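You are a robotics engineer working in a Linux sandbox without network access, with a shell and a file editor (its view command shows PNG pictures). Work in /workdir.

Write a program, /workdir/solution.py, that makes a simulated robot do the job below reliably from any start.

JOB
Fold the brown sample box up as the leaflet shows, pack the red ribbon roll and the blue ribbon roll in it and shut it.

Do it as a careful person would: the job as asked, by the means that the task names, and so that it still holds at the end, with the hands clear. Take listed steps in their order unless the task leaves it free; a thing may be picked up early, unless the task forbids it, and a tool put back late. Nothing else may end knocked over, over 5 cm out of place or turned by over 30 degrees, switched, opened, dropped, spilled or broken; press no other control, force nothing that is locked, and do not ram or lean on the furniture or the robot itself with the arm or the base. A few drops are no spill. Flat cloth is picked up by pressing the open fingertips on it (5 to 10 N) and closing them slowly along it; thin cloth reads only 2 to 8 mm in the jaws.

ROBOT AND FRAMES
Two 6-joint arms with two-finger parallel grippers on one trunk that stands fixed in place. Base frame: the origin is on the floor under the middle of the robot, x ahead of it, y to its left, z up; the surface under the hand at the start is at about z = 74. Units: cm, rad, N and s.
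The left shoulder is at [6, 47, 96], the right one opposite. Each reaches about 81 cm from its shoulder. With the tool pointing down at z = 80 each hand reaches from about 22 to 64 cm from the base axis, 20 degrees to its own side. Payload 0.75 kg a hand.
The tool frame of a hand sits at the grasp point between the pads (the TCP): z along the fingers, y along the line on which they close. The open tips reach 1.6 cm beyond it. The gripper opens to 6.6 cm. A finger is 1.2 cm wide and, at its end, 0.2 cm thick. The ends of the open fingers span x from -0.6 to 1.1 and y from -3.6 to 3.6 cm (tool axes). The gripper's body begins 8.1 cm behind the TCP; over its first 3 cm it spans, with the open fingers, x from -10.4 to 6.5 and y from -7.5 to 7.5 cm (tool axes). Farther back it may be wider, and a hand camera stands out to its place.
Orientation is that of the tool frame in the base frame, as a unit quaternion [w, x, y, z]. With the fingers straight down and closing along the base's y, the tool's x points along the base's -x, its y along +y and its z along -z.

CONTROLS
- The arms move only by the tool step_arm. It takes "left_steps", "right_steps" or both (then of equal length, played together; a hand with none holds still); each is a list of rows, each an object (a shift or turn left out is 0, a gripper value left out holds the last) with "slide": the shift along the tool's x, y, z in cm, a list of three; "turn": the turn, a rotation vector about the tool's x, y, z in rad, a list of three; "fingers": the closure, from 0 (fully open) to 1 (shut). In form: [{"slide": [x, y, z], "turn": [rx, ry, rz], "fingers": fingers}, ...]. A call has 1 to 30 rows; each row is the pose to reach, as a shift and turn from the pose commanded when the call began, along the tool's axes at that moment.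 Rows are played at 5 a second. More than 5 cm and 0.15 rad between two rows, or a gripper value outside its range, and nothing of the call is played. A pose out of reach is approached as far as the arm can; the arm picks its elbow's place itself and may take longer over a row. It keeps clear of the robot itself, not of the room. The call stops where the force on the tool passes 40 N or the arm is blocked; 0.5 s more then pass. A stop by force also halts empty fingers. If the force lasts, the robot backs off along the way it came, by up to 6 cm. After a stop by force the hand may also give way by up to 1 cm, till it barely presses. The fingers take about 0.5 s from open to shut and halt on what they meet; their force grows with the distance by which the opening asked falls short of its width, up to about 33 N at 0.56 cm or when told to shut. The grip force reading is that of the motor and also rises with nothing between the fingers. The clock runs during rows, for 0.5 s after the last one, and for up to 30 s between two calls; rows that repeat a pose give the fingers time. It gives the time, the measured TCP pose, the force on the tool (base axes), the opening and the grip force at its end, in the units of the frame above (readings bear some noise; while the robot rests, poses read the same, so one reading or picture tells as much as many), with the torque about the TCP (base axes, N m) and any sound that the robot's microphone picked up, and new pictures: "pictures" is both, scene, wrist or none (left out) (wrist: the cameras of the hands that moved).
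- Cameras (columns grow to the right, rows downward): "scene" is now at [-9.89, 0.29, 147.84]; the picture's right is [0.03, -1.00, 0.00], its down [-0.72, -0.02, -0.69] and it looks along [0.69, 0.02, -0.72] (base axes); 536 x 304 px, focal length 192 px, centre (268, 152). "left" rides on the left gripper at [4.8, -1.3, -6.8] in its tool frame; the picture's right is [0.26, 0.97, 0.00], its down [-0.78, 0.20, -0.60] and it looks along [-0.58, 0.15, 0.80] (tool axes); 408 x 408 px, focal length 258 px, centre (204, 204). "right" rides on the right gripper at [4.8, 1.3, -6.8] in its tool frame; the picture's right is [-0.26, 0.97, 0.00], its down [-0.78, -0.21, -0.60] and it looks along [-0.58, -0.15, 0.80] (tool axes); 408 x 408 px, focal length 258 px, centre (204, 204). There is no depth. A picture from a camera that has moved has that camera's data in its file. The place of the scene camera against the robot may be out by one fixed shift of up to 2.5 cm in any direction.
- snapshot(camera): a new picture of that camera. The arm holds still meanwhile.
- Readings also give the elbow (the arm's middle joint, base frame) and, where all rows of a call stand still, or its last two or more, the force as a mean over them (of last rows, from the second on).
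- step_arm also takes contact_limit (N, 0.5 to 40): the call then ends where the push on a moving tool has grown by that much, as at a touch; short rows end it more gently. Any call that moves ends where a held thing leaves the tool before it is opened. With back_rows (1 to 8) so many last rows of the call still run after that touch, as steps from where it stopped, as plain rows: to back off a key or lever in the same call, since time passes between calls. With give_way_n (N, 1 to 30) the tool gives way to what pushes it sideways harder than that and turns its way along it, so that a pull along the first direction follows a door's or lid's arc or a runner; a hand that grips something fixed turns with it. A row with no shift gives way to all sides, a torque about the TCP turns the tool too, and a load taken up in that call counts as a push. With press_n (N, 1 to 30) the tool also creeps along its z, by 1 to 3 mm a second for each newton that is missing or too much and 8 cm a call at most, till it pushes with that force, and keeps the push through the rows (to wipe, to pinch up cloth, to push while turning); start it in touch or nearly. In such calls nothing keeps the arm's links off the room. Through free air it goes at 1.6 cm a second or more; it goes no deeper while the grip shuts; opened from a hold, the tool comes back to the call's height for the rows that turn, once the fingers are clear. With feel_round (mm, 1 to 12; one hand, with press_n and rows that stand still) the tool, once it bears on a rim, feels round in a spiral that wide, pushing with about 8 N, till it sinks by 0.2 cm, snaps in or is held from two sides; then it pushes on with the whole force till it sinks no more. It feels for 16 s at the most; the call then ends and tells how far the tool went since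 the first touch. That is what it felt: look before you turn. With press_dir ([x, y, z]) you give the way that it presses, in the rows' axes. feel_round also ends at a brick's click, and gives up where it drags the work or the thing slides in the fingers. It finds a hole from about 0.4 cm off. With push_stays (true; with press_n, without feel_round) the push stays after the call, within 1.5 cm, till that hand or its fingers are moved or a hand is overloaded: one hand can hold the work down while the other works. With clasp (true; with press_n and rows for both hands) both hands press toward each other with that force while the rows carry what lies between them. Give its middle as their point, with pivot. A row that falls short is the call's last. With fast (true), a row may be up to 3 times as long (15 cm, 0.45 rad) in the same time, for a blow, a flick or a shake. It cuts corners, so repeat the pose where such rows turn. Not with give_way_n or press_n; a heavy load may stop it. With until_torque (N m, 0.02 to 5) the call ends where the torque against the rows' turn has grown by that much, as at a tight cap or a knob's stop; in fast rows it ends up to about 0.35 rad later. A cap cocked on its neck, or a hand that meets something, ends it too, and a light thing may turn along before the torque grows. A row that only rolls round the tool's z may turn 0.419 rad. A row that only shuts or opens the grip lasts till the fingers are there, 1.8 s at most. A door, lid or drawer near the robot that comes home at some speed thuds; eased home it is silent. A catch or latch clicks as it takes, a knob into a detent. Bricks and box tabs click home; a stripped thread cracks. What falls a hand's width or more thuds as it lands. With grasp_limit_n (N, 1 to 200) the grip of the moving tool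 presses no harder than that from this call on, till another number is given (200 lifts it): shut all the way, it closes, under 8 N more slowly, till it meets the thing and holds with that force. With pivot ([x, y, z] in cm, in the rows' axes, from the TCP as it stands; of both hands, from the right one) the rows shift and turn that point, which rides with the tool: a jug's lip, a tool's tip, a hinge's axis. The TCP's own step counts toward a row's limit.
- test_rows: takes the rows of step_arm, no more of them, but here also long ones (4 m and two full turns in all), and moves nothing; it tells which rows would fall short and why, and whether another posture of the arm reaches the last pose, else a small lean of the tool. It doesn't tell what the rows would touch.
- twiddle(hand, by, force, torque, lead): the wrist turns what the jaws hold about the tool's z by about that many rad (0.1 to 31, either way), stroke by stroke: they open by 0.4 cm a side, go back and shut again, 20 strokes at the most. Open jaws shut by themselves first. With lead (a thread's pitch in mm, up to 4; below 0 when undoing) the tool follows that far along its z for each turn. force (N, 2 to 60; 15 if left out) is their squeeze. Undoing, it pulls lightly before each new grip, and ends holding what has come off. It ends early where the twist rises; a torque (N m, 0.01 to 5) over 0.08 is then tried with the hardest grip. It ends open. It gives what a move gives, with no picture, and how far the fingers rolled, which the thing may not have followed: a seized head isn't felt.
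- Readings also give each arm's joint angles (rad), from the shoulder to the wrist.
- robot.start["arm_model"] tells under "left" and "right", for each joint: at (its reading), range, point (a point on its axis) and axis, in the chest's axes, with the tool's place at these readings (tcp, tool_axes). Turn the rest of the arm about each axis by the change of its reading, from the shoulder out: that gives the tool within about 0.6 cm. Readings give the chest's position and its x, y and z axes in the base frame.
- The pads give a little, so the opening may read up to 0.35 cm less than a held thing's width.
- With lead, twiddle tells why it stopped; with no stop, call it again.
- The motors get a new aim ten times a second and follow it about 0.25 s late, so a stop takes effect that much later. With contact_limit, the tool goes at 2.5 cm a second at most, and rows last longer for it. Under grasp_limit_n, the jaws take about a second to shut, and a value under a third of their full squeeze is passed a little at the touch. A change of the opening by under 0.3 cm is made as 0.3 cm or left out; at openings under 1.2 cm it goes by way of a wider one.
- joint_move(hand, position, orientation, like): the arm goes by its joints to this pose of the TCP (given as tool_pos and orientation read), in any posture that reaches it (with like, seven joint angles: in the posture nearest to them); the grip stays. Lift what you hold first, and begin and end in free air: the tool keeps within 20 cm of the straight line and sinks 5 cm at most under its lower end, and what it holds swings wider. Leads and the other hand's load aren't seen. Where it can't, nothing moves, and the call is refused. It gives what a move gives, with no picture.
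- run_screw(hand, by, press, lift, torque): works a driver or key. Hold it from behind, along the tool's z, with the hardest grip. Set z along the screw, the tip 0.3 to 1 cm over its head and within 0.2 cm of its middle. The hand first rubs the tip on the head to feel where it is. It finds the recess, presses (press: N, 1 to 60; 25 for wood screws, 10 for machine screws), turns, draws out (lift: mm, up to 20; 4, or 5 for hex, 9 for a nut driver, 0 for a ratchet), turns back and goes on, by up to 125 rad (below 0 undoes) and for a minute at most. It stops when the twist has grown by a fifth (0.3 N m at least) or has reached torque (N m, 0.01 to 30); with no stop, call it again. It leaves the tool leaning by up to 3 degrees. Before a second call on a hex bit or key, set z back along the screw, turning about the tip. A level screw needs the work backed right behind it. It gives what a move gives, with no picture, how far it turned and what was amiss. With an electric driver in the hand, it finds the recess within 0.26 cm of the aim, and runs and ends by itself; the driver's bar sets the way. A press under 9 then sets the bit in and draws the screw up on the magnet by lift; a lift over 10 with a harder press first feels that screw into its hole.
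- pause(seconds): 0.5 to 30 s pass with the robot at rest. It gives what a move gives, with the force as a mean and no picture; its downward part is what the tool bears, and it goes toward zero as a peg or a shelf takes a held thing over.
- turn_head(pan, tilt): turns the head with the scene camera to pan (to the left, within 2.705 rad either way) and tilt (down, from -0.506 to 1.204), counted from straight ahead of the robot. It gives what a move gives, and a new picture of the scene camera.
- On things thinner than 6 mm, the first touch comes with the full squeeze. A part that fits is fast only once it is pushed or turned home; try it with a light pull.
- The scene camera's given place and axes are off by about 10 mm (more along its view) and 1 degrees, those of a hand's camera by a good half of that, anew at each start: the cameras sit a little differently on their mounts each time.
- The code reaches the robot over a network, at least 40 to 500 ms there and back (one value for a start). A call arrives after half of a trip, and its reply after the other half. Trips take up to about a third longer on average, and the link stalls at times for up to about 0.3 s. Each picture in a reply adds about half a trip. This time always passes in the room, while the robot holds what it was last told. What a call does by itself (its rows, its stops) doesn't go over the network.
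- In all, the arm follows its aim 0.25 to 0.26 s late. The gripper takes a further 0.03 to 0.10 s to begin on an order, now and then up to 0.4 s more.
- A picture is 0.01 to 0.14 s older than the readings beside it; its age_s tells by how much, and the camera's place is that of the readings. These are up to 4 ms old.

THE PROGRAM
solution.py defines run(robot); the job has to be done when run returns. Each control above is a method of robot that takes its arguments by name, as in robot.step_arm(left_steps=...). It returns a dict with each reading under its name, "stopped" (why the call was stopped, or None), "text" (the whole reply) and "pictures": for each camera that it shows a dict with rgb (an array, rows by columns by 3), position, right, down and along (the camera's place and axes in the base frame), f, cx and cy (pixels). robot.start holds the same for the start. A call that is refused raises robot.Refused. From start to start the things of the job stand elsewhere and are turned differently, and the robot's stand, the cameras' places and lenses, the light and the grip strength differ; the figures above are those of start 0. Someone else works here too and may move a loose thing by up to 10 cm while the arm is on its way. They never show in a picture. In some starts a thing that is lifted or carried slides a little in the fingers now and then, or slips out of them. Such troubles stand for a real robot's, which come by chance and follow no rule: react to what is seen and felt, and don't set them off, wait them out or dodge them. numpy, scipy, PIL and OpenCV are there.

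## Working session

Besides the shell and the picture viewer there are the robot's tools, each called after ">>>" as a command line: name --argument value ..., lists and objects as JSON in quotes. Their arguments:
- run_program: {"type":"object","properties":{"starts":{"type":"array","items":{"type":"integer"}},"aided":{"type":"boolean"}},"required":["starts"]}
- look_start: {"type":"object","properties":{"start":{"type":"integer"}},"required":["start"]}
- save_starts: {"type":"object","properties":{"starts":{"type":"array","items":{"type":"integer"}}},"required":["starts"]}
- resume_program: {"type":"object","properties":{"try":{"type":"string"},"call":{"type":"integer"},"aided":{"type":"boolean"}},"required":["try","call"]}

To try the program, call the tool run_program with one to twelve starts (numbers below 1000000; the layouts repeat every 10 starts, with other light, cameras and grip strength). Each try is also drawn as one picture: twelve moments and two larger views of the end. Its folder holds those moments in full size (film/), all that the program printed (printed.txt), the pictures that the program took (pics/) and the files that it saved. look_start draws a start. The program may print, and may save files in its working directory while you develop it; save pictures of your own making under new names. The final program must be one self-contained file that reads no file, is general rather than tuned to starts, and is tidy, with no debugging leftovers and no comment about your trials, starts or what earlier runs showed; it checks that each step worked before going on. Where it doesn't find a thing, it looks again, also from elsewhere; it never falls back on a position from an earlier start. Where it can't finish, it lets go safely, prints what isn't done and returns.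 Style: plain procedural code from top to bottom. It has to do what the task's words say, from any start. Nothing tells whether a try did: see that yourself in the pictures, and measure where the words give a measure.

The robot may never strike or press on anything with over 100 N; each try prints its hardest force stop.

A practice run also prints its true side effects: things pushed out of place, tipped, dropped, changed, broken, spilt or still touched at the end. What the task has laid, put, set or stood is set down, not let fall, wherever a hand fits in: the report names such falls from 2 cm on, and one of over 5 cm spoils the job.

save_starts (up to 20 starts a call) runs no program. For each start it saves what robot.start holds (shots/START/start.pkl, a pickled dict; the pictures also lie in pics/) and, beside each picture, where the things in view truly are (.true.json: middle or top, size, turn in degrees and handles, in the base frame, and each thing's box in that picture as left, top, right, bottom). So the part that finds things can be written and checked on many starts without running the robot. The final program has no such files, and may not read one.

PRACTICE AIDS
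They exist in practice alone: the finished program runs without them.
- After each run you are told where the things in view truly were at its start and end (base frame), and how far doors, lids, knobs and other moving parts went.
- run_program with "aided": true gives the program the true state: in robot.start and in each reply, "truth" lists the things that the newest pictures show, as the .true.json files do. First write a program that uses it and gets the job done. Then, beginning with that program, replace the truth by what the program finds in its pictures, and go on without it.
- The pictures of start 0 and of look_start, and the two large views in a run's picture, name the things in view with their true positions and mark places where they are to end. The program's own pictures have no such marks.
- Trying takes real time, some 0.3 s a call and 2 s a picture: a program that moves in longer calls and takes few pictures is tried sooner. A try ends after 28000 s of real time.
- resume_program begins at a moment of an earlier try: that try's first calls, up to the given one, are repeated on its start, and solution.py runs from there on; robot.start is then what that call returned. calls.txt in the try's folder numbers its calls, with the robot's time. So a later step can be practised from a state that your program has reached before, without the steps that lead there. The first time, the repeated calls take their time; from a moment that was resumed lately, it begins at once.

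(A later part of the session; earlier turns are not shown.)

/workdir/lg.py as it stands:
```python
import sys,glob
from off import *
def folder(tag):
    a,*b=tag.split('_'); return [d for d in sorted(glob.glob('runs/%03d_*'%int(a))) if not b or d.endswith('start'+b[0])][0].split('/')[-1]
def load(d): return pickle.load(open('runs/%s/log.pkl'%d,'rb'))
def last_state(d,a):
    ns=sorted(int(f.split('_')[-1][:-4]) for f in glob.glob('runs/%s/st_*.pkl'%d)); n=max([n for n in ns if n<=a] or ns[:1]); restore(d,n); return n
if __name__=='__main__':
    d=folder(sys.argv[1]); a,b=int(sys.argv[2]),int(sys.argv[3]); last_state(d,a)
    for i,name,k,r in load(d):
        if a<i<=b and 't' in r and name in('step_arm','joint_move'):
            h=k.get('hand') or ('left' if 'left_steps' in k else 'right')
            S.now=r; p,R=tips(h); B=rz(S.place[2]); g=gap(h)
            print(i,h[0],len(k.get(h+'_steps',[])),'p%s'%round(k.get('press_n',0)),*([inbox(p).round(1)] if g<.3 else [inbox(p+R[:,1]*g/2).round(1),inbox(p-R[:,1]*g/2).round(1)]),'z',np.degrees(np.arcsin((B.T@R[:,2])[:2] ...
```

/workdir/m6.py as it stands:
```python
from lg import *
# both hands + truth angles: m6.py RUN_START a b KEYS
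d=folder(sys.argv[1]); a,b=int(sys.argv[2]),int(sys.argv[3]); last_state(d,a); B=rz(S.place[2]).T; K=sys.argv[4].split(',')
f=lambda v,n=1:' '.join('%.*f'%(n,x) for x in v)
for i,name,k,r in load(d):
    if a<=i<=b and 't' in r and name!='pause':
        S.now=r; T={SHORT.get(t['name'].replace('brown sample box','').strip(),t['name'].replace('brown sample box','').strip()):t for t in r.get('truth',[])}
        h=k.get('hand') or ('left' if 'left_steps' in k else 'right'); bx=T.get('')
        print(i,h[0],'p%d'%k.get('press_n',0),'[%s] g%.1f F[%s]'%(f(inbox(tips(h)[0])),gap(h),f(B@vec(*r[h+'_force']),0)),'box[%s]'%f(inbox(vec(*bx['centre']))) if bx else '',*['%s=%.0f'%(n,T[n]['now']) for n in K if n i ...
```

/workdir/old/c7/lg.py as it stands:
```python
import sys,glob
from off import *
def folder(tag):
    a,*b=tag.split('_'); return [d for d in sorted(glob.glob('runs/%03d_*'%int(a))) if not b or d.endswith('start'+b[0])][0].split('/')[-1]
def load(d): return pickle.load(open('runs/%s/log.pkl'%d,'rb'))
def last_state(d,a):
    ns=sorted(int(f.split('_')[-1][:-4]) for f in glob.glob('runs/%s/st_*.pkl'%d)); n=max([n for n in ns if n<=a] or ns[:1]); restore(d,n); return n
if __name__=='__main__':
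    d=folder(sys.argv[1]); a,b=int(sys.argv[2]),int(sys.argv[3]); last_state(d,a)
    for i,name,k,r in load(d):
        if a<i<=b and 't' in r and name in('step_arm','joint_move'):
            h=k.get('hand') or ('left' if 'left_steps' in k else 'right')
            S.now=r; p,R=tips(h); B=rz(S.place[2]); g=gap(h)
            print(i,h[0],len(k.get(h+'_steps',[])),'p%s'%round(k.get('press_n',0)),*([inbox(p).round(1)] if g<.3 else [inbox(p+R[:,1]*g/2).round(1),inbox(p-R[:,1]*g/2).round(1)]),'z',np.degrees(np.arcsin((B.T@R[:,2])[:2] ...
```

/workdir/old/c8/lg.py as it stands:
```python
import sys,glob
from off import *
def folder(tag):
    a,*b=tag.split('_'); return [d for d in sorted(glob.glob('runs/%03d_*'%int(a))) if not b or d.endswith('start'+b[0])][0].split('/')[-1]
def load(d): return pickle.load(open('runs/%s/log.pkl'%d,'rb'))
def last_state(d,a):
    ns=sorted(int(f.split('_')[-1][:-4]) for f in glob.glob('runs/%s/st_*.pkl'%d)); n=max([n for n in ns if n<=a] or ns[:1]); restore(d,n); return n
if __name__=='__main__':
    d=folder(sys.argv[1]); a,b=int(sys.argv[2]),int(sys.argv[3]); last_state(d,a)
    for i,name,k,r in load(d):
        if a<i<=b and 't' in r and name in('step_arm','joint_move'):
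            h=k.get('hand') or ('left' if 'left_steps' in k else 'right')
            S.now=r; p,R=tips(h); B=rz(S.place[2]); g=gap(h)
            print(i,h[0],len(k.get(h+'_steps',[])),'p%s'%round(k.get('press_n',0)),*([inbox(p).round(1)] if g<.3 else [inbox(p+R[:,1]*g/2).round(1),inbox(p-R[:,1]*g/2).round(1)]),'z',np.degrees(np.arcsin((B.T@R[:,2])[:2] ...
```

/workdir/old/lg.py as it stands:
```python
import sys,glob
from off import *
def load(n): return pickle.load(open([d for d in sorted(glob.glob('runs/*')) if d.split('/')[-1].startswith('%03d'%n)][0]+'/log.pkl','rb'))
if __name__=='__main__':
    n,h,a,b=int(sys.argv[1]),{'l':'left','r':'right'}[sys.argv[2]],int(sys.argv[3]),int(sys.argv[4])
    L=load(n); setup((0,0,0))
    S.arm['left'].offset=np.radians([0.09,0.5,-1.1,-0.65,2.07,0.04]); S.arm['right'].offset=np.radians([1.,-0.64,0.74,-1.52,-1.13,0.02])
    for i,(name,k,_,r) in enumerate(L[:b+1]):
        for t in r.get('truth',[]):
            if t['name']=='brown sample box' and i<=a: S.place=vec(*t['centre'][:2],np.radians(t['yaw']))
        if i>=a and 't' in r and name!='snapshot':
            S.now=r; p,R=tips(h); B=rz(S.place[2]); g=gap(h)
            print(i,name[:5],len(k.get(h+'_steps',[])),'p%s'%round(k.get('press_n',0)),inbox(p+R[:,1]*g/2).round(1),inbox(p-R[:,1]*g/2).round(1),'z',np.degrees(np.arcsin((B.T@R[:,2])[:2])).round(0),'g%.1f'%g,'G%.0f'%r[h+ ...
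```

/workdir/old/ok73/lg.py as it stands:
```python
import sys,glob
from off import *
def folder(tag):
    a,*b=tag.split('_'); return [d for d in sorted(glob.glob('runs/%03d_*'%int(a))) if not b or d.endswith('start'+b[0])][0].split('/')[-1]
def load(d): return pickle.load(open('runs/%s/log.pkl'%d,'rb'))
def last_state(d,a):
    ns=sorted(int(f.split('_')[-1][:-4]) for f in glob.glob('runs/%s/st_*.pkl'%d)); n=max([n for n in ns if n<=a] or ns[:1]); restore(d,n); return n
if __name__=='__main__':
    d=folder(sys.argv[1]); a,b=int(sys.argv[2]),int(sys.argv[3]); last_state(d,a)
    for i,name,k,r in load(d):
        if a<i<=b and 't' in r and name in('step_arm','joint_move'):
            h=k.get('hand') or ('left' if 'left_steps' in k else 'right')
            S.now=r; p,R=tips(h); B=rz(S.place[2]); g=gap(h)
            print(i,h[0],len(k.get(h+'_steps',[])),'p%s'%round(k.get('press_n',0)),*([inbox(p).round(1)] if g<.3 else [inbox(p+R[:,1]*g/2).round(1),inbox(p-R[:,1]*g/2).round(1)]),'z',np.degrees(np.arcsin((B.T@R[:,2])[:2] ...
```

View /workdir/runs/078_start50/film.png

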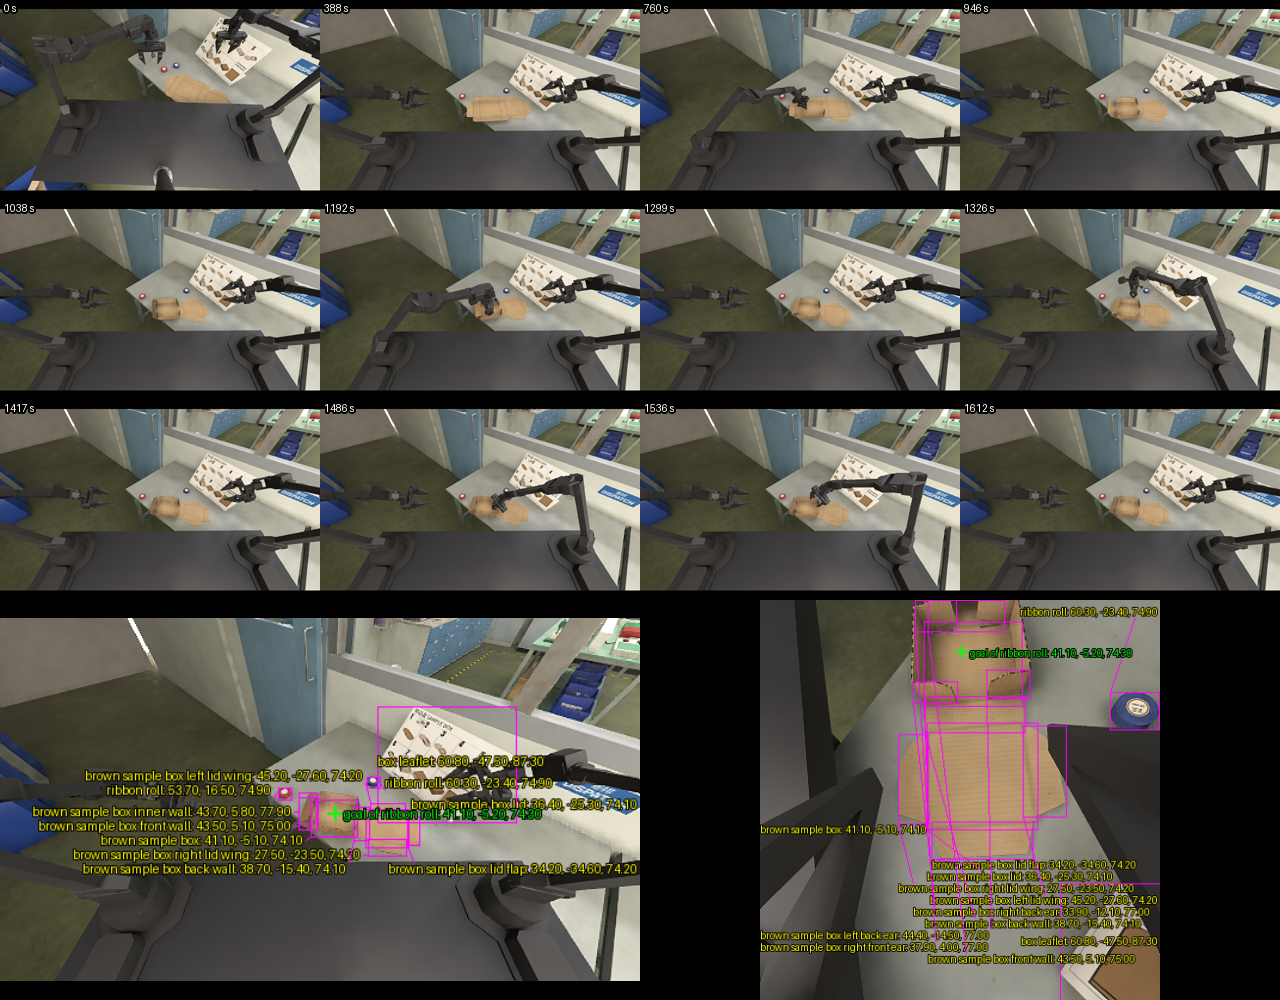

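```bash
cd /workdir && python3 m6.py 78_50 685 699 LS,RS,LFE,RFE,FW,WT,IW; echo; python3 m6.py 78_50 752 824 LS,RS,LFE,RFE,FW,WT,IW
```

```text
685 l p0 [-0.1 -16.1 13.7] g0.0 F[5 -4 1] box[-0.1 -0.2 0.1] LS=81 RS=85 LFE=84 RFE=84 FW=36 WT=1 IW=30  
686 l p0 [0.0 -16.2 4.7] g0.0 F[3 -2 3] box[-0.1 -0.3 0.1] LS=81 RS=85 LFE=84 RFE=84 FW=36 WT=1 IW=30  
687 l p0 [0.1 -14.2 5.5] g0.0 F[2 -2 -3] box[-0.1 -0.3 0.1] LS=81 RS=85 LFE=84 RFE=84 FW=36 WT=1 IW=30  
688 l p0 [-0.1 -12.2 6.3] g3.0 F[6 -7 3] box[-0.1 -0.3 0.1] LS=81 RS=84 LFE=84 RFE=84 FW=59 WT=2 IW=31  
689 l p0 [-0.3 -9.8 6.1] g6.0 F[6 -8 3] box[-0.1 -0.3 0.1] LS=80 RS=84 LFE=88 RFE=88 FW=80 WT=4 IW=37  
690 l p0 [-0.3 -9.7 6.1] g6.0 F[6 -7 3] box[-0.1 -0.3 0.1] LS=80 RS=84 LFE=88 RFE=88 FW=81 WT=4 IW=38  
691 l p0 [-0.3 -7.9 5.4] g6.3 F[6 -8 4] box[-0.1 -0.3 0.1] LS=80 RS=84 LFE=91 RFE=91 FW=91 WT=8 IW=48  
692 l p0 [-0.3 -7.5 4.4] g6.3 F[7 -8 5] box[-0.1 -0.3 0.1] LS=80 RS=83 LFE=98 RFE=103 FW=92 WT=14 IW=67  
693 l p0 [-0.3 -7.3 4.2] g6.3 F[2 -3 6] box[-0.1 -0.3 0.1] LS=80 RS=83 LFE=99 RFE=104 FW=92 WT=14 IW=70  
694 l p0 [-0.4 -7.1 3.6] g5.7 F[5 -7 9] box[-0.1 -0.3 0.1] LS=80 RS=83 LFE=92 RFE=94 FW=91 WT=14 IW=92  
695 l p0 [-0.4 -7.1 3.2] g5.7 F[-3 -1 10] box[-0.1 -0.3 0.1] LS=81 RS=83 LFE=92 RFE=93 FW=91 WT=13 IW=97  
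696 l p0 [-0.4 -6.7 3.4] g4.1 F[2 -4 12] box[-0.1 -0.3 0.1] LS=82 RS=83 LFE=91 RFE=91 FW=91 WT=14 IW=104  
697 l p0 [-0.4 -6.8 3.1] g4.1 F[-5 7 14] box[-0.1 -0.3 0.1] LS=83 RS=83 LFE=91 RFE=91 FW=90 WT=17 IW=108  
698 l p0 [-0.3 -7.5 2.3] g5.7 F[-5 5 8] box[-0.1 -0.3 0.1] LS=84 RS=84 LFE=91 RFE=91 FW=90 WT=19 IW=112  
699 l p0 [0.3 -9.4 11.6] g5.6 F[1 0 -4] box[-0.1 -0.4 0.1] LS=81 RS=84 LFE=84 RFE=84 FW=51 WT=6 IW=61  

752 l p0 [-0.1 -13.2 16.6] g0.0 F[4 -4 0] box[-0.0 -0.2 0.1] LS=81 RS=85 LFE=84 RFE=84 FW=49 WT=6 IW=60  
753 l p0 [0.2 -13.3 7.6] g0.0 F[-2 1 3] box[-0.0 -0.2 0.1] LS=81 RS=85 LFE=84 RFE=84 FW=49 WT=6 IW=60  
754 l p0 [-0.0 -11.3 6.7] g0.0 F[5 -5 2] box[-0.0 -0.2 0.1] LS=81 RS=85 LFE=84 RFE=84 FW=49 WT=6 IW=60  
755 l p0 [-0.1 -10.1 6.2] g3.0 F[4 -6 4] box[-0.0 -0.2 0.1] LS=81 RS=85 LFE=84 RFE=84 FW=54 WT=7 IW=72  
756 l p0 [-0.2 -8.6 5.5] g6.0 F[5 -6 4] box[-0.0 -0.2 0.1] LS=81 RS=84 LFE=84 RFE=86 FW=66 WT=8 IW=77  
757 l p0 [-0.2 -7.5 4.6] g6.5 F[4 -7 4] box[-0.0 -0.2 0.1] LS=80 RS=84 LFE=86 RFE=87 FW=75 WT=9 IW=84  
758 l p0 [-0.1 -7.3 3.8] g6.5 F[4 -5 4] box[-0.1 -0.2 0.1] LS=80 RS=84 LFE=87 RFE=87 FW=77 WT=10 IW=93  
759 l p0 [-0.2 -7.1 3.3] g5.7 F[4 -5 5] box[-0.1 -0.2 0.1] LS=85 RS=85 LFE=88 RFE=88 FW=80 WT=12 IW=103  
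760 l p0 [-0.2 -7.1 3.1] g5.7 F[-3 4 5] box[-0.1 -0.2 0.1] LS=86 RS=86 LFE=88 RFE=88 FW=81 WT=12 IW=106  
761 l p0 [-0.1 -7.0 2.9] g4.1 F[2 -1 4] box[-0.1 -0.3 0.1] LS=88 RS=88 LFE=89 RFE=89 FW=84 WT=12 IW=117  
762 l p0 [-0.1 -7.2 2.6] g4.1 F[-7 12 2] box[-0.1 -0.3 0.1] LS=89 RS=89 LFE=89 RFE=89 FW=85 WT=13 IW=122  
763 l p0 [-0.0 -7.4 2.5] g2.1 F[-4 6 2] box[-0.1 -0.5 0.1] LS=89 RS=89 LFE=90 RFE=90 FW=90 WT=17 IW=135 STOP 
764 l p0 [0.1 -7.5 2.6] g2.1 F[5 -4 -0] box[-0.1 -0.5 0.1] LS=89 RS=89 LFE=90 RFE=90 FW=90 WT=17 IW=135  
765 l p0 [0.1 -7.8 2.5] g1.4 F[5 -7 3] box[-0.1 -0.6 0.1] LS=90 RS=90 LFE=90 RFE=90 FW=90 WT=36 IW=130  
766 l p0 [1.7 -7.9 3.5] g1.7 F[-7 9 -5] box[0.3 -0.8 0.1] LS=89 RS=89 LFE=90 RFE=90 FW=90 WT=26 IW=130  
767 l p0 [1.8 -8.0 3.4] g1.6 F[-5 9 2] box[0.3 -0.8 0.1] LS=89 RS=89 LFE=90 RFE=90 FW=90 WT=27 IW=131  
768 l p0 [2.2 -7.9 2.9] g1.7 F[-5 5 9] box[0.3 -0.8 0.1] LS=89 RS=89 LFE=90 RFE=90 FW=90 WT=30 IW=130  
769 l p0 [2.4 -8.0 2.7] g1.7 F[-3 -1 5] box[0.3 -0.8 0.1] LS=89 RS=89 LFE=90 RFE=90 FW=90 WT=32 IW=130  
770 r p6 [0.4 3.9 0.5] g0.0 F[4 2 9] box[0.3 -0.8 0.1] LS=89 RS=89 LFE=90 RFE=90 FW=90 WT=33 IW=129  
771 r p0 [1.5 5.2 6.8] g0.0 F[0 -0 -5] box[0.6 -0.7 0.1] LS=89 RS=89 LFE=90 RFE=90 FW=90 WT=33 IW=129  
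772 r p0 [1.6 5.3 6.7] g0.0 F[-7 -5 -4] box[0.7 -0.7 0.1] LS=89 RS=89 LFE=90 RFE=90 FW=90 WT=33 IW=129  
773 r p0 [-4.0 -9.1 11.7] g0.0 F[7 5 4] box[0.7 -0.7 0.1] LS=89 RS=89 LFE=90 RFE=90 FW=90 WT=33 IW=129  
774 r p0 [-3.9 -9.1 6.6] g0.0 F[7 5 4] box[0.7 -0.7 0.1] LS=89 RS=89 LFE=90 RFE=90 FW=90 WT=33 IW=129  
775 r p5 [-3.9 -9.3 5.8] g0.0 F[9 6 8] box[0.5 -0.7 0.1] LS=89 RS=89 LFE=90 RFE=90 FW=90 WT=33 IW=129  
776 r p12 [-3.9 -9.4 5.7] g0.0 F[10 8 13] box[0.4 -0.8 0.2] LS=89 RS=89 LFE=90 RFE=90 FW=90 WT=33 IW=129  
777 r p19 [-3.9 -9.5 5.7] g0.0 F[11 6 19] box[0.3 -0.8 0.1] LS=89 RS=89 LFE=90 RFE=90 FW=90 WT=34 IW=129  
778 r p26 [-3.9 -9.5 5.7] g0.0 F[13 5 27] box[0.2 -0.8 0.1] LS=89 RS=89 LFE=90 RFE=90 FW=90 WT=35 IW=129  
779 r p26 [-4.0 -9.4 5.7] g0.0 F[9 -1 27] box[0.1 -0.8 0.1] LS=89 RS=90 LFE=90 RFE=90 FW=90 WT=37 IW=128  
780 r p5 [-4.0 -9.3 5.7] g0.0 F[-2 -9 9] box[0.1 -0.7 0.1] LS=89 RS=90 LFE=90 RFE=90 FW=91 WT=46 IW=123  
781 r p0 [-3.9 -8.7 5.6] g0.0 F[-4 -8 4] box[0.3 -0.6 0.1] LS=88 RS=88 LFE=90 RFE=90 FW=90 WT=45 IW=123  
782 r p0 [-4.0 -8.7 5.8] g0.0 F[8 5 5] box[0.3 -0.6 0.1] LS=88 RS=88 LFE=90 RFE=90 FW=90 WT=44 IW=123  
783 l p0 [3.6 -7.9 2.3] g0.9 F[0 -2 4] box[0.3 -0.6 0.2] LS=88 RS=88 LFE=90 RFE=90 FW=91 WT=56 IW=123  
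784 l p0 [3.6 -7.9 2.3] g0.9 F[-0 -1 4] box[0.3 -0.6 0.2] LS=88 RS=88 LFE=90 RFE=90 FW=91 WT=58 IW=121  
785 r p0 [-4.0 -8.9 6.3] g0.0 F[-8 -6 -7] box[0.6 -0.5 0.2] LS=88 RS=88 LFE=90 RFE=90 FW=90 WT=59 IW=120  
786 r p0 [-4.0 -8.9 6.4] g0.0 F[-7 -6 -6] box[0.7 -0.4 0.2] LS=88 RS=88 LFE=90 RFE=90 FW=90 WT=59 IW=120  
787 r p5 [-3.9 -9.4 5.6] g0.0 F[7 7 7] box[0.6 -0.5 0.2] LS=88 RS=88 LFE=90 RFE=90 FW=90 WT=59 IW=120  
788 r p12 [-4.0 -9.5 5.6] g0.0 F[10 8 14] box[0.4 -0.5 0.2] LS=88 RS=88 LFE=90 RFE=90 FW=90 WT=59 IW=120  
789 r p19 [-4.0 -9.5 5.5] g0.0 F[8 7 19] box[0.4 -0.6 0.1] LS=88 RS=88 LFE=90 RFE=90 FW=90 WT=60 IW=120  
790 r p26 [-4.1 -9.5 5.6] g0.0 F[11 4 26] box[0.3 -0.6 0.1] LS=88 RS=88 LFE=90 RFE=90 FW=90 WT=60 IW=120  
791 r p26 [-4.1 -9.5 5.7] g0.0 F[5 -3 27] box[0.3 -0.5 0.1] LS=88 RS=88 LFE=90 RFE=90 FW=90 WT=60 IW=120  
792 r p5 [-4.0 -9.4 5.6] g0.0 F[-4 -9 10] box[0.3 -0.5 0.1] LS=88 RS=88 LFE=90 RFE=90 FW=90 WT=60 IW=119  
793 r p0 [-3.8 -9.1 5.6] g0.0 F[-6 -11 4] box[0.7 -0.3 0.2] LS=88 RS=88 LFE=90 RFE=90 FW=90 WT=60 IW=119  
794 r p0 [-3.7 -9.1 5.6] g0.0 F[1 -1 5] box[0.8 -0.3 0.2] LS=88 RS=88 LFE=90 RFE=90 FW=90 WT=60 IW=119  
795 l p0 [3.8 -7.6 2.2] g0.9 F[-1 1 3] box[0.8 -0.3 0.2] LS=88 RS=88 LFE=90 RFE=90 FW=90 WT=60 IW=119  
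796 l p0 [3.8 -7.6 2.2] g0.9 F[-1 -0 3] box[0.8 -0.3 0.1] LS=88 RS=88 LFE=90 RFE=90 FW=90 WT=60 IW=119  
797 r p0 [-3.8 -8.9 6.3] g0.0 F[-3 -3 -5] box[0.9 -0.3 0.2] LS=88 RS=88 LFE=90 RFE=90 FW=90 WT=60 IW=119  
798 r p0 [-3.8 -8.8 6.5] g0.0 F[-8 -6 -7] box[0.9 -0.3 0.2] LS=88 RS=88 LFE=90 RFE=90 FW=90 WT=60 IW=119  
799 r p5 [-4.0 -9.1 6.4] g0.0 F[8 6 8] box[0.8 -0.4 0.1] LS=88 RS=88 LFE=90 RFE=90 FW=90 WT=60 IW=119  
800 r p12 [-3.8 -9.1 5.6] g0.0 F[9 6 10] box[0.7 -0.3 0.1] LS=88 RS=88 LFE=90 RFE=90 FW=90 WT=60 IW=119  
801 r p19 [-4.1 -9.4 5.6] g0.0 F[12 6 19] box[0.3 -0.6 0.1] LS=88 RS=88 LFE=90 RFE=90 FW=90 WT=60 IW=119  
802 r p26 [-4.1 -9.4 5.6] g0.0 F[9 2 25] box[0.2 -0.6 0.1] LS=88 RS=88 LFE=90 RFE=90 FW=90 WT=60 IW=119  
803 r p26 [-4.1 -9.3 5.6] g0.0 F[5 -6 26] box[0.2 -0.6 0.1] LS=88 RS=88 LFE=90 RFE=90 FW=90 WT=60 IW=119  
804 r p5 [-4.1 -9.2 5.6] g0.0 F[-3 -12 10] box[0.2 -0.5 0.1] LS=88 RS=88 LFE=90 RFE=90 FW=90 WT=61 IW=119  
805 r p0 [-3.8 -8.9 5.5] g0.0 F[-5 -12 4] box[0.6 -0.3 0.2] LS=88 RS=88 LFE=90 RFE=90 FW=90 WT=61 IW=119  
806 r p0 [-3.7 -8.9 5.6] g0.0 F[5 2 5] box[0.6 -0.3 0.2] LS=88 RS=88 LFE=90 RFE=90 FW=90 WT=61 IW=119  
807 l p0 [3.7 -7.6 2.2] g0.9 F[-1 1 3] box[0.6 -0.3 0.1] LS=88 RS=88 LFE=90 RFE=90 FW=90 WT=61 IW=119  
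808 l p0 [3.7 -7.7 2.2] g0.9 F[-1 1 3] box[0.6 -0.3 0.1] LS=88 RS=88 LFE=90 RFE=90 FW=90 WT=61 IW=119  
809 r p0 [-4.1 -8.8 6.6] g0.0 F[-6 -4 -6] box[0.7 -0.2 0.2] LS=88 RS=88 LFE=90 RFE=90 FW=90 WT=61 IW=119  
810 r p5 [-3.9 -9.2 5.7] g0.0 F[9 6 7] box[0.7 -0.3 0.2] LS=88 RS=88 LFE=90 RFE=90 FW=90 WT=60 IW=119  
811 r p12 [-3.9 -9.4 5.6] g0.0 F[10 7 14] box[0.6 -0.4 0.1] LS=88 RS=88 LFE=90 RFE=90 FW=90 WT=60 IW=119  
812 r p19 [-3.9 -9.4 5.6] g0.0 F[10 3 19] box[0.5 -0.4 0.1] LS=88 RS=88 LFE=90 RFE=90 FW=90 WT=60 IW=119  
813 r p26 [-3.9 -9.4 5.6] g0.0 F[9 -0 24] box[0.4 -0.4 0.1] LS=88 RS=88 LFE=90 RFE=90 FW=90 WT=60 IW=119  
814 r p26 [-3.9 -9.4 5.7] g0.0 F[8 -5 27] box[0.4 -0.4 0.1] LS=88 RS=88 LFE=90 RFE=90 FW=90 WT=60 IW=119  
815 l p0 [3.7 -7.7 2.2] g3.0 F[-1 3 2] box[0.3 -0.3 0.1] LS=88 RS=88 LFE=90 RFE=90 FW=90 WT=71 IW=95  
816 r p26 [-3.8 -9.2 5.5] g0.0 F[12 -1 33] box[0.2 -0.2 0.1] LS=89 RS=89 LFE=90 RFE=90 FW=91 WT=75 IW=93  
817 l p0 [7.3 -7.5 11.4] g3.0 F[0 -1 -5] box[0.2 -0.2 0.1] LS=89 RS=89 LFE=90 RFE=90 FW=90 WT=76 IW=92  
818 r p5 [-4.0 -8.8 5.4] g0.0 F[-2 -9 13] box[0.1 0.1 0.1] LS=89 RS=89 LFE=90 RFE=90 FW=91 WT=76 IW=78  
819 r p0 [-4.1 -8.0 5.4] g0.0 F[-5 -8 8] box[-0.1 0.9 0.1] LS=89 RS=89 LFE=90 RFE=90 FW=91 WT=77 IW=76  
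820 r p0 [-4.1 -8.1 5.7] g0.0 F[-2 -2 5] box[-0.1 0.9 0.1] LS=88 RS=88 LFE=90 RFE=90 FW=90 WT=56 IW=76  
821 r p0 [-4.1 -8.8 12.5] g0.0 F[-1 1 -4] box[-0.1 1.1 0.1] LS=84 RS=85 LFE=84 RFE=84 FW=52 WT=42 IW=72  
822 r p0 [8.0 30.8 24.9] g0.0 F[-5 1 -1] box[-0.1 1.1 0.1] LS=84 RS=85 LFE=84 RFE=84 FW=52 WT=42 IW=72  
823 r p0 [8.1 30.8 25.0] g6.6 F[-5 1 -2] box[-0.1 1.1 0.1] LS=84 RS=85 LFE=84 RFE=84 FW=52 WT=42 IW=72  
824 l p0 [4.2 -36.0 23.1] g3.0 F[-6 -0 -2] box[-0.1 1.1 0.1] RFE=84 FW=52 WT=42 IW=72  
```

```bash
cd /workdir && a=$(grep -A1 "roll_over" runs/078_start66/dev.txt | sed -n 2p | cut -d' ' -f1); python3 m6.py 78_66 $((a+2)) $((a+50)) LS,RS,LFE,RFE,FW,WT,IW; grep -c . /dev/null; for s in 47 51 52 53 54 55 56 57 58 60 66; do echo -n "$s: "; grep -i "HEARD" runs/078_start$s/dev.txt | cut -c1-70 | tr '\n' '|'; echo; done
```

```text
684 l p0 [-0.1 -16.1 13.8] g0.0 F[4 -4 2] box[-0.3 -0.2 0.1] LS=83 RS=83 LFE=86 RFE=87 FW=38 WT=1 IW=32  
685 l p0 [-0.0 -16.1 5.0] g0.0 F[0 -1 3] box[-0.3 -0.2 0.1] LS=83 RS=83 LFE=86 RFE=87 FW=38 WT=1 IW=32  
686 l p0 [-0.1 -14.0 5.8] g0.0 F[5 -4 2] box[-0.3 -0.2 0.1] LS=83 RS=83 LFE=86 RFE=87 FW=38 WT=1 IW=32  
687 l p0 [-0.3 -12.3 6.4] g3.0 F[5 -5 3] box[-0.3 -0.2 0.1] LS=83 RS=83 LFE=86 RFE=87 FW=59 WT=2 IW=33  
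688 l p0 [-0.4 -9.8 6.0] g6.0 F[5 -6 2] box[-0.3 -0.2 0.1] LS=82 RS=83 LFE=88 RFE=88 FW=81 WT=4 IW=40  
689 l p0 [-0.4 -9.7 6.0] g6.0 F[5 -7 2] box[-0.3 -0.2 0.1] LS=82 RS=83 LFE=88 RFE=88 FW=81 WT=4 IW=40  
690 l p0 [-0.4 -8.0 5.3] g6.3 F[5 -8 4] box[-0.3 -0.2 0.1] LS=82 RS=83 LFE=91 RFE=91 FW=91 WT=8 IW=51  
691 l p0 [-0.3 -7.5 4.3] g6.3 F[5 -8 6] box[-0.3 -0.2 0.1] LS=82 RS=82 LFE=101 RFE=102 FW=92 WT=14 IW=69  
692 l p0 [-0.3 -7.5 4.2] g6.3 F[1 -4 7] box[-0.3 -0.2 0.1] LS=82 RS=82 LFE=101 RFE=102 FW=92 WT=14 IW=73  
693 l p0 [-0.1 -7.2 3.2] g5.6 F[4 -6 4] box[-0.3 -0.2 0.1] LS=82 RS=82 LFE=91 RFE=91 FW=90 WT=12 IW=101  
694 l p0 [0.1 -6.9 3.1] g4.0 F[4 -6 8] box[-0.3 -0.2 0.1] LS=83 RS=83 LFE=90 RFE=90 FW=90 WT=12 IW=112  
695 l p0 [0.1 -6.9 2.8] g4.1 F[-5 8 8] box[-0.3 -0.2 0.1] LS=84 RS=84 LFE=90 RFE=90 FW=90 WT=15 IW=114  
696 l p0 [0.1 -7.1 2.8] g2.7 F[1 -0 7] box[-0.3 -0.3 0.1] LS=85 RS=85 LFE=90 RFE=90 FW=90 WT=25 IW=117  
697 l p0 [0.0 -7.3 2.6] g2.4 F[-6 11 10] box[-0.3 -0.3 0.1] LS=86 RS=86 LFE=90 RFE=90 FW=90 WT=32 IW=117  
698 l p0 [0.1 -7.8 2.0] g1.3 F[-3 6 -0] box[-0.3 -0.3 0.1] LS=88 RS=88 LFE=90 RFE=90 FW=90 WT=52 IW=120 STOP 
699 l p0 [0.1 -7.9 2.1] g1.2 F[4 -6 -0] box[-0.3 -0.3 0.1] LS=88 RS=88 LFE=90 RFE=90 FW=90 WT=53 IW=121  
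700 l p0 [1.8 -7.8 3.4] g1.8 F[-7 10 -6] box[-0.3 -0.4 0.1] LS=87 RS=87 LFE=90 RFE=90 FW=89 WT=41 IW=116  
701 l p0 [2.8 -7.9 2.8] g1.8 F[-6 10 -1] box[-0.3 -0.4 0.1] LS=88 RS=88 LFE=90 RFE=90 FW=90 WT=44 IW=122  
702 l p0 [2.9 -7.8 2.6] g1.7 F[2 -5 3] box[-0.3 -0.4 0.1] LS=88 RS=88 LFE=90 RFE=90 FW=90 WT=44 IW=121  
703 r p6 [0.1 4.3 0.4] g0.0 F[3 4 10] box[-0.3 -0.4 0.1] LS=88 RS=88 LFE=90 RFE=90 FW=90 WT=44 IW=121  
704 r p0 [0.8 5.1 6.9] g0.0 F[1 -1 -4] box[-0.2 -0.4 0.1] LS=88 RS=88 LFE=90 RFE=90 FW=90 WT=44 IW=120  
705 r p0 [0.7 5.0 7.1] g0.0 F[-2 -1 -3] box[-0.2 -0.4 0.1] LS=88 RS=88 LFE=90 RFE=90 FW=90 WT=44 IW=120  
706 r p0 [-3.9 -9.1 11.7] g0.0 F[6 4 3] box[-0.2 -0.4 0.1] LS=88 RS=88 LFE=90 RFE=90 FW=90 WT=44 IW=120  
707 r p0 [-4.0 -9.2 6.9] g0.0 F[6 3 3] box[-0.2 -0.4 0.1] LS=88 RS=88 LFE=90 RFE=90 FW=90 WT=44 IW=120  
708 r p5 [-4.0 -9.2 5.7] g0.0 F[8 6 9] box[-0.3 -0.5 0.3] LS=88 RS=88 LFE=90 RFE=90 FW=90 WT=44 IW=119  
709 r p12 [-4.0 -9.3 5.7] g0.0 F[6 4 13] box[-0.3 -0.5 0.4] LS=88 RS=88 LFE=90 RFE=90 FW=90 WT=44 IW=119  
710 r p19 [-4.0 -9.4 5.7] g0.0 F[7 4 18] box[-0.4 -0.6 0.5] LS=88 RS=88 LFE=90 RFE=90 FW=90 WT=47 IW=117  
711 r p26 [-4.1 -9.4 5.6] g0.0 F[6 3 25] box[-0.4 -0.6 0.5] LS=88 RS=88 LFE=90 RFE=90 FW=89 WT=54 IW=111  
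712 r p26 [-4.1 -9.1 5.5] g0.0 F[2 2 2] box[-0.4 -0.6 0.2] LS=88 RS=88 LFE=90 RFE=90 FW=89 WT=78 IW=89 STOP 
713 r p5 [-4.3 -9.6 5.6] g0.0 F[8 7 10] box[-0.9 -0.8 0.2] LS=88 RS=88 LFE=90 RFE=90 FW=89 WT=70 IW=96  
714 r p0 [-4.3 -9.6 5.6] g0.0 F[-7 -4 -2] box[-0.9 -0.8 0.2] LS=88 RS=88 LFE=90 RFE=90 FW=89 WT=70 IW=96  
715 r p0 [-4.3 -9.6 5.7] g0.0 F[6 5 5] box[-0.9 -0.8 0.2] LS=88 RS=88 LFE=90 RFE=90 FW=89 WT=68 IW=98  
716 l p0 [2.6 -8.0 2.3] g0.8 F[-1 2 -0] box[-0.8 -0.3 0.3] LS=88 RS=88 LFE=90 RFE=90 FW=90 WT=73 IW=108  
717 l p0 [2.6 -8.1 2.3] g0.9 F[-0 -1 0] box[-0.8 -0.4 0.3] LS=88 RS=88 LFE=90 RFE=90 FW=90 WT=72 IW=108  
718 r p0 [-4.0 -9.2 6.2] g0.0 F[-7 -5 -7] box[-0.6 -0.3 0.2] LS=88 RS=88 LFE=90 RFE=90 FW=90 WT=72 IW=108  
719 r p5 [-3.9 -9.6 5.5] g0.0 F[8 5 6] box[-0.7 -0.4 0.2] LS=88 RS=88 LFE=90 RFE=90 FW=90 WT=72 IW=108  
720 r p12 [-3.9 -9.7 5.4] g0.0 F[7 7 13] box[-0.8 -0.5 0.4] LS=88 RS=88 LFE=90 RFE=90 FW=90 WT=72 IW=108  
721 r p19 [-4.0 -9.8 5.5] g0.0 F[7 4 18] box[-0.8 -0.5 0.4] LS=88 RS=88 LFE=90 RFE=90 FW=90 WT=73 IW=108  
722 r p26 [-4.0 -9.8 5.5] g0.0 F[7 5 25] box[-0.8 -0.5 0.4] LS=89 RS=89 LFE=90 RFE=90 FW=90 WT=81 IW=100  click, click
723 r p26 [-4.0 -9.6 5.4] g0.0 F[2 -2 27] box[-0.9 -0.5 0.2] LS=89 RS=89 LFE=90 RFE=90 FW=90 WT=81 IW=100  
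724 l p0 [2.5 -8.1 2.3] g3.0 F[-2 1 -0] box[-0.9 -0.5 0.2] LS=89 RS=89 LFE=90 RFE=90 FW=90 WT=85 IW=95  
725 r p26 [-4.0 -9.5 5.4] g0.0 F[6 0 34] box[-0.9 -0.5 0.1] LS=89 RS=89 LFE=90 RFE=90 FW=90 WT=91 IW=89  
726 l p0 [6.7 -7.5 12.0] g3.0 F[-1 -0 -5] box[-0.9 -0.5 0.1] LS=90 RS=90 LFE=90 RFE=90 FW=90 WT=94 IW=86  
727 r p5 [-4.0 -9.4 5.3] g0.0 F[-5 -9 14] box[-0.9 -0.4 0.1] LS=90 RS=90 LFE=90 RFE=90 FW=91 WT=94 IW=86  
728 r p0 [-3.8 -8.9 5.2] g0.0 F[-6 -8 9] box[-0.8 0.1 0.1] LS=90 RS=90 LFE=90 RFE=90 FW=90 WT=94 IW=86  
729 r p0 [-3.8 -8.9 5.4] g0.0 F[-1 -2 3] box[-0.7 0.1 0.2] LS=90 RS=90 LFE=90 RFE=90 FW=90 WT=93 IW=86  
730 r p0 [-4.0 -9.2 12.7] g0.0 F[0 1 -3] box[-0.7 0.2 0.2] LS=90 RS=90 LFE=90 RFE=90 FW=89 WT=93 IW=86  
731 r p0 [9.8 30.0 25.0] g0.0 F[-5 1 -1] box[-0.7 0.2 0.2] LS=90 RS=90 LFE=90 RFE=90 FW=89 WT=93 IW=86  
732 r p0 [10.0 30.0 24.9] g6.6 F[-5 1 0] box[-0.7 0.2 0.2] LS=90 RS=90 LFE=90 RFE=90 FW=89 WT=93 IW=86  
0
47: 610 HEARD click, click|
51: 685 HEARD click, click|
52: 625 HEARD click, click|
53: 680 HEARD click, click|
54: 596 HEARD click, click|
55: 654 HEARD click, click|
56: 712 HEARD click, click|
57: 837 HEARD click, click|
58: 669 HEARD click, click|
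60: 705 HEARD click, click|
66: 722 HEARD click, click|
```

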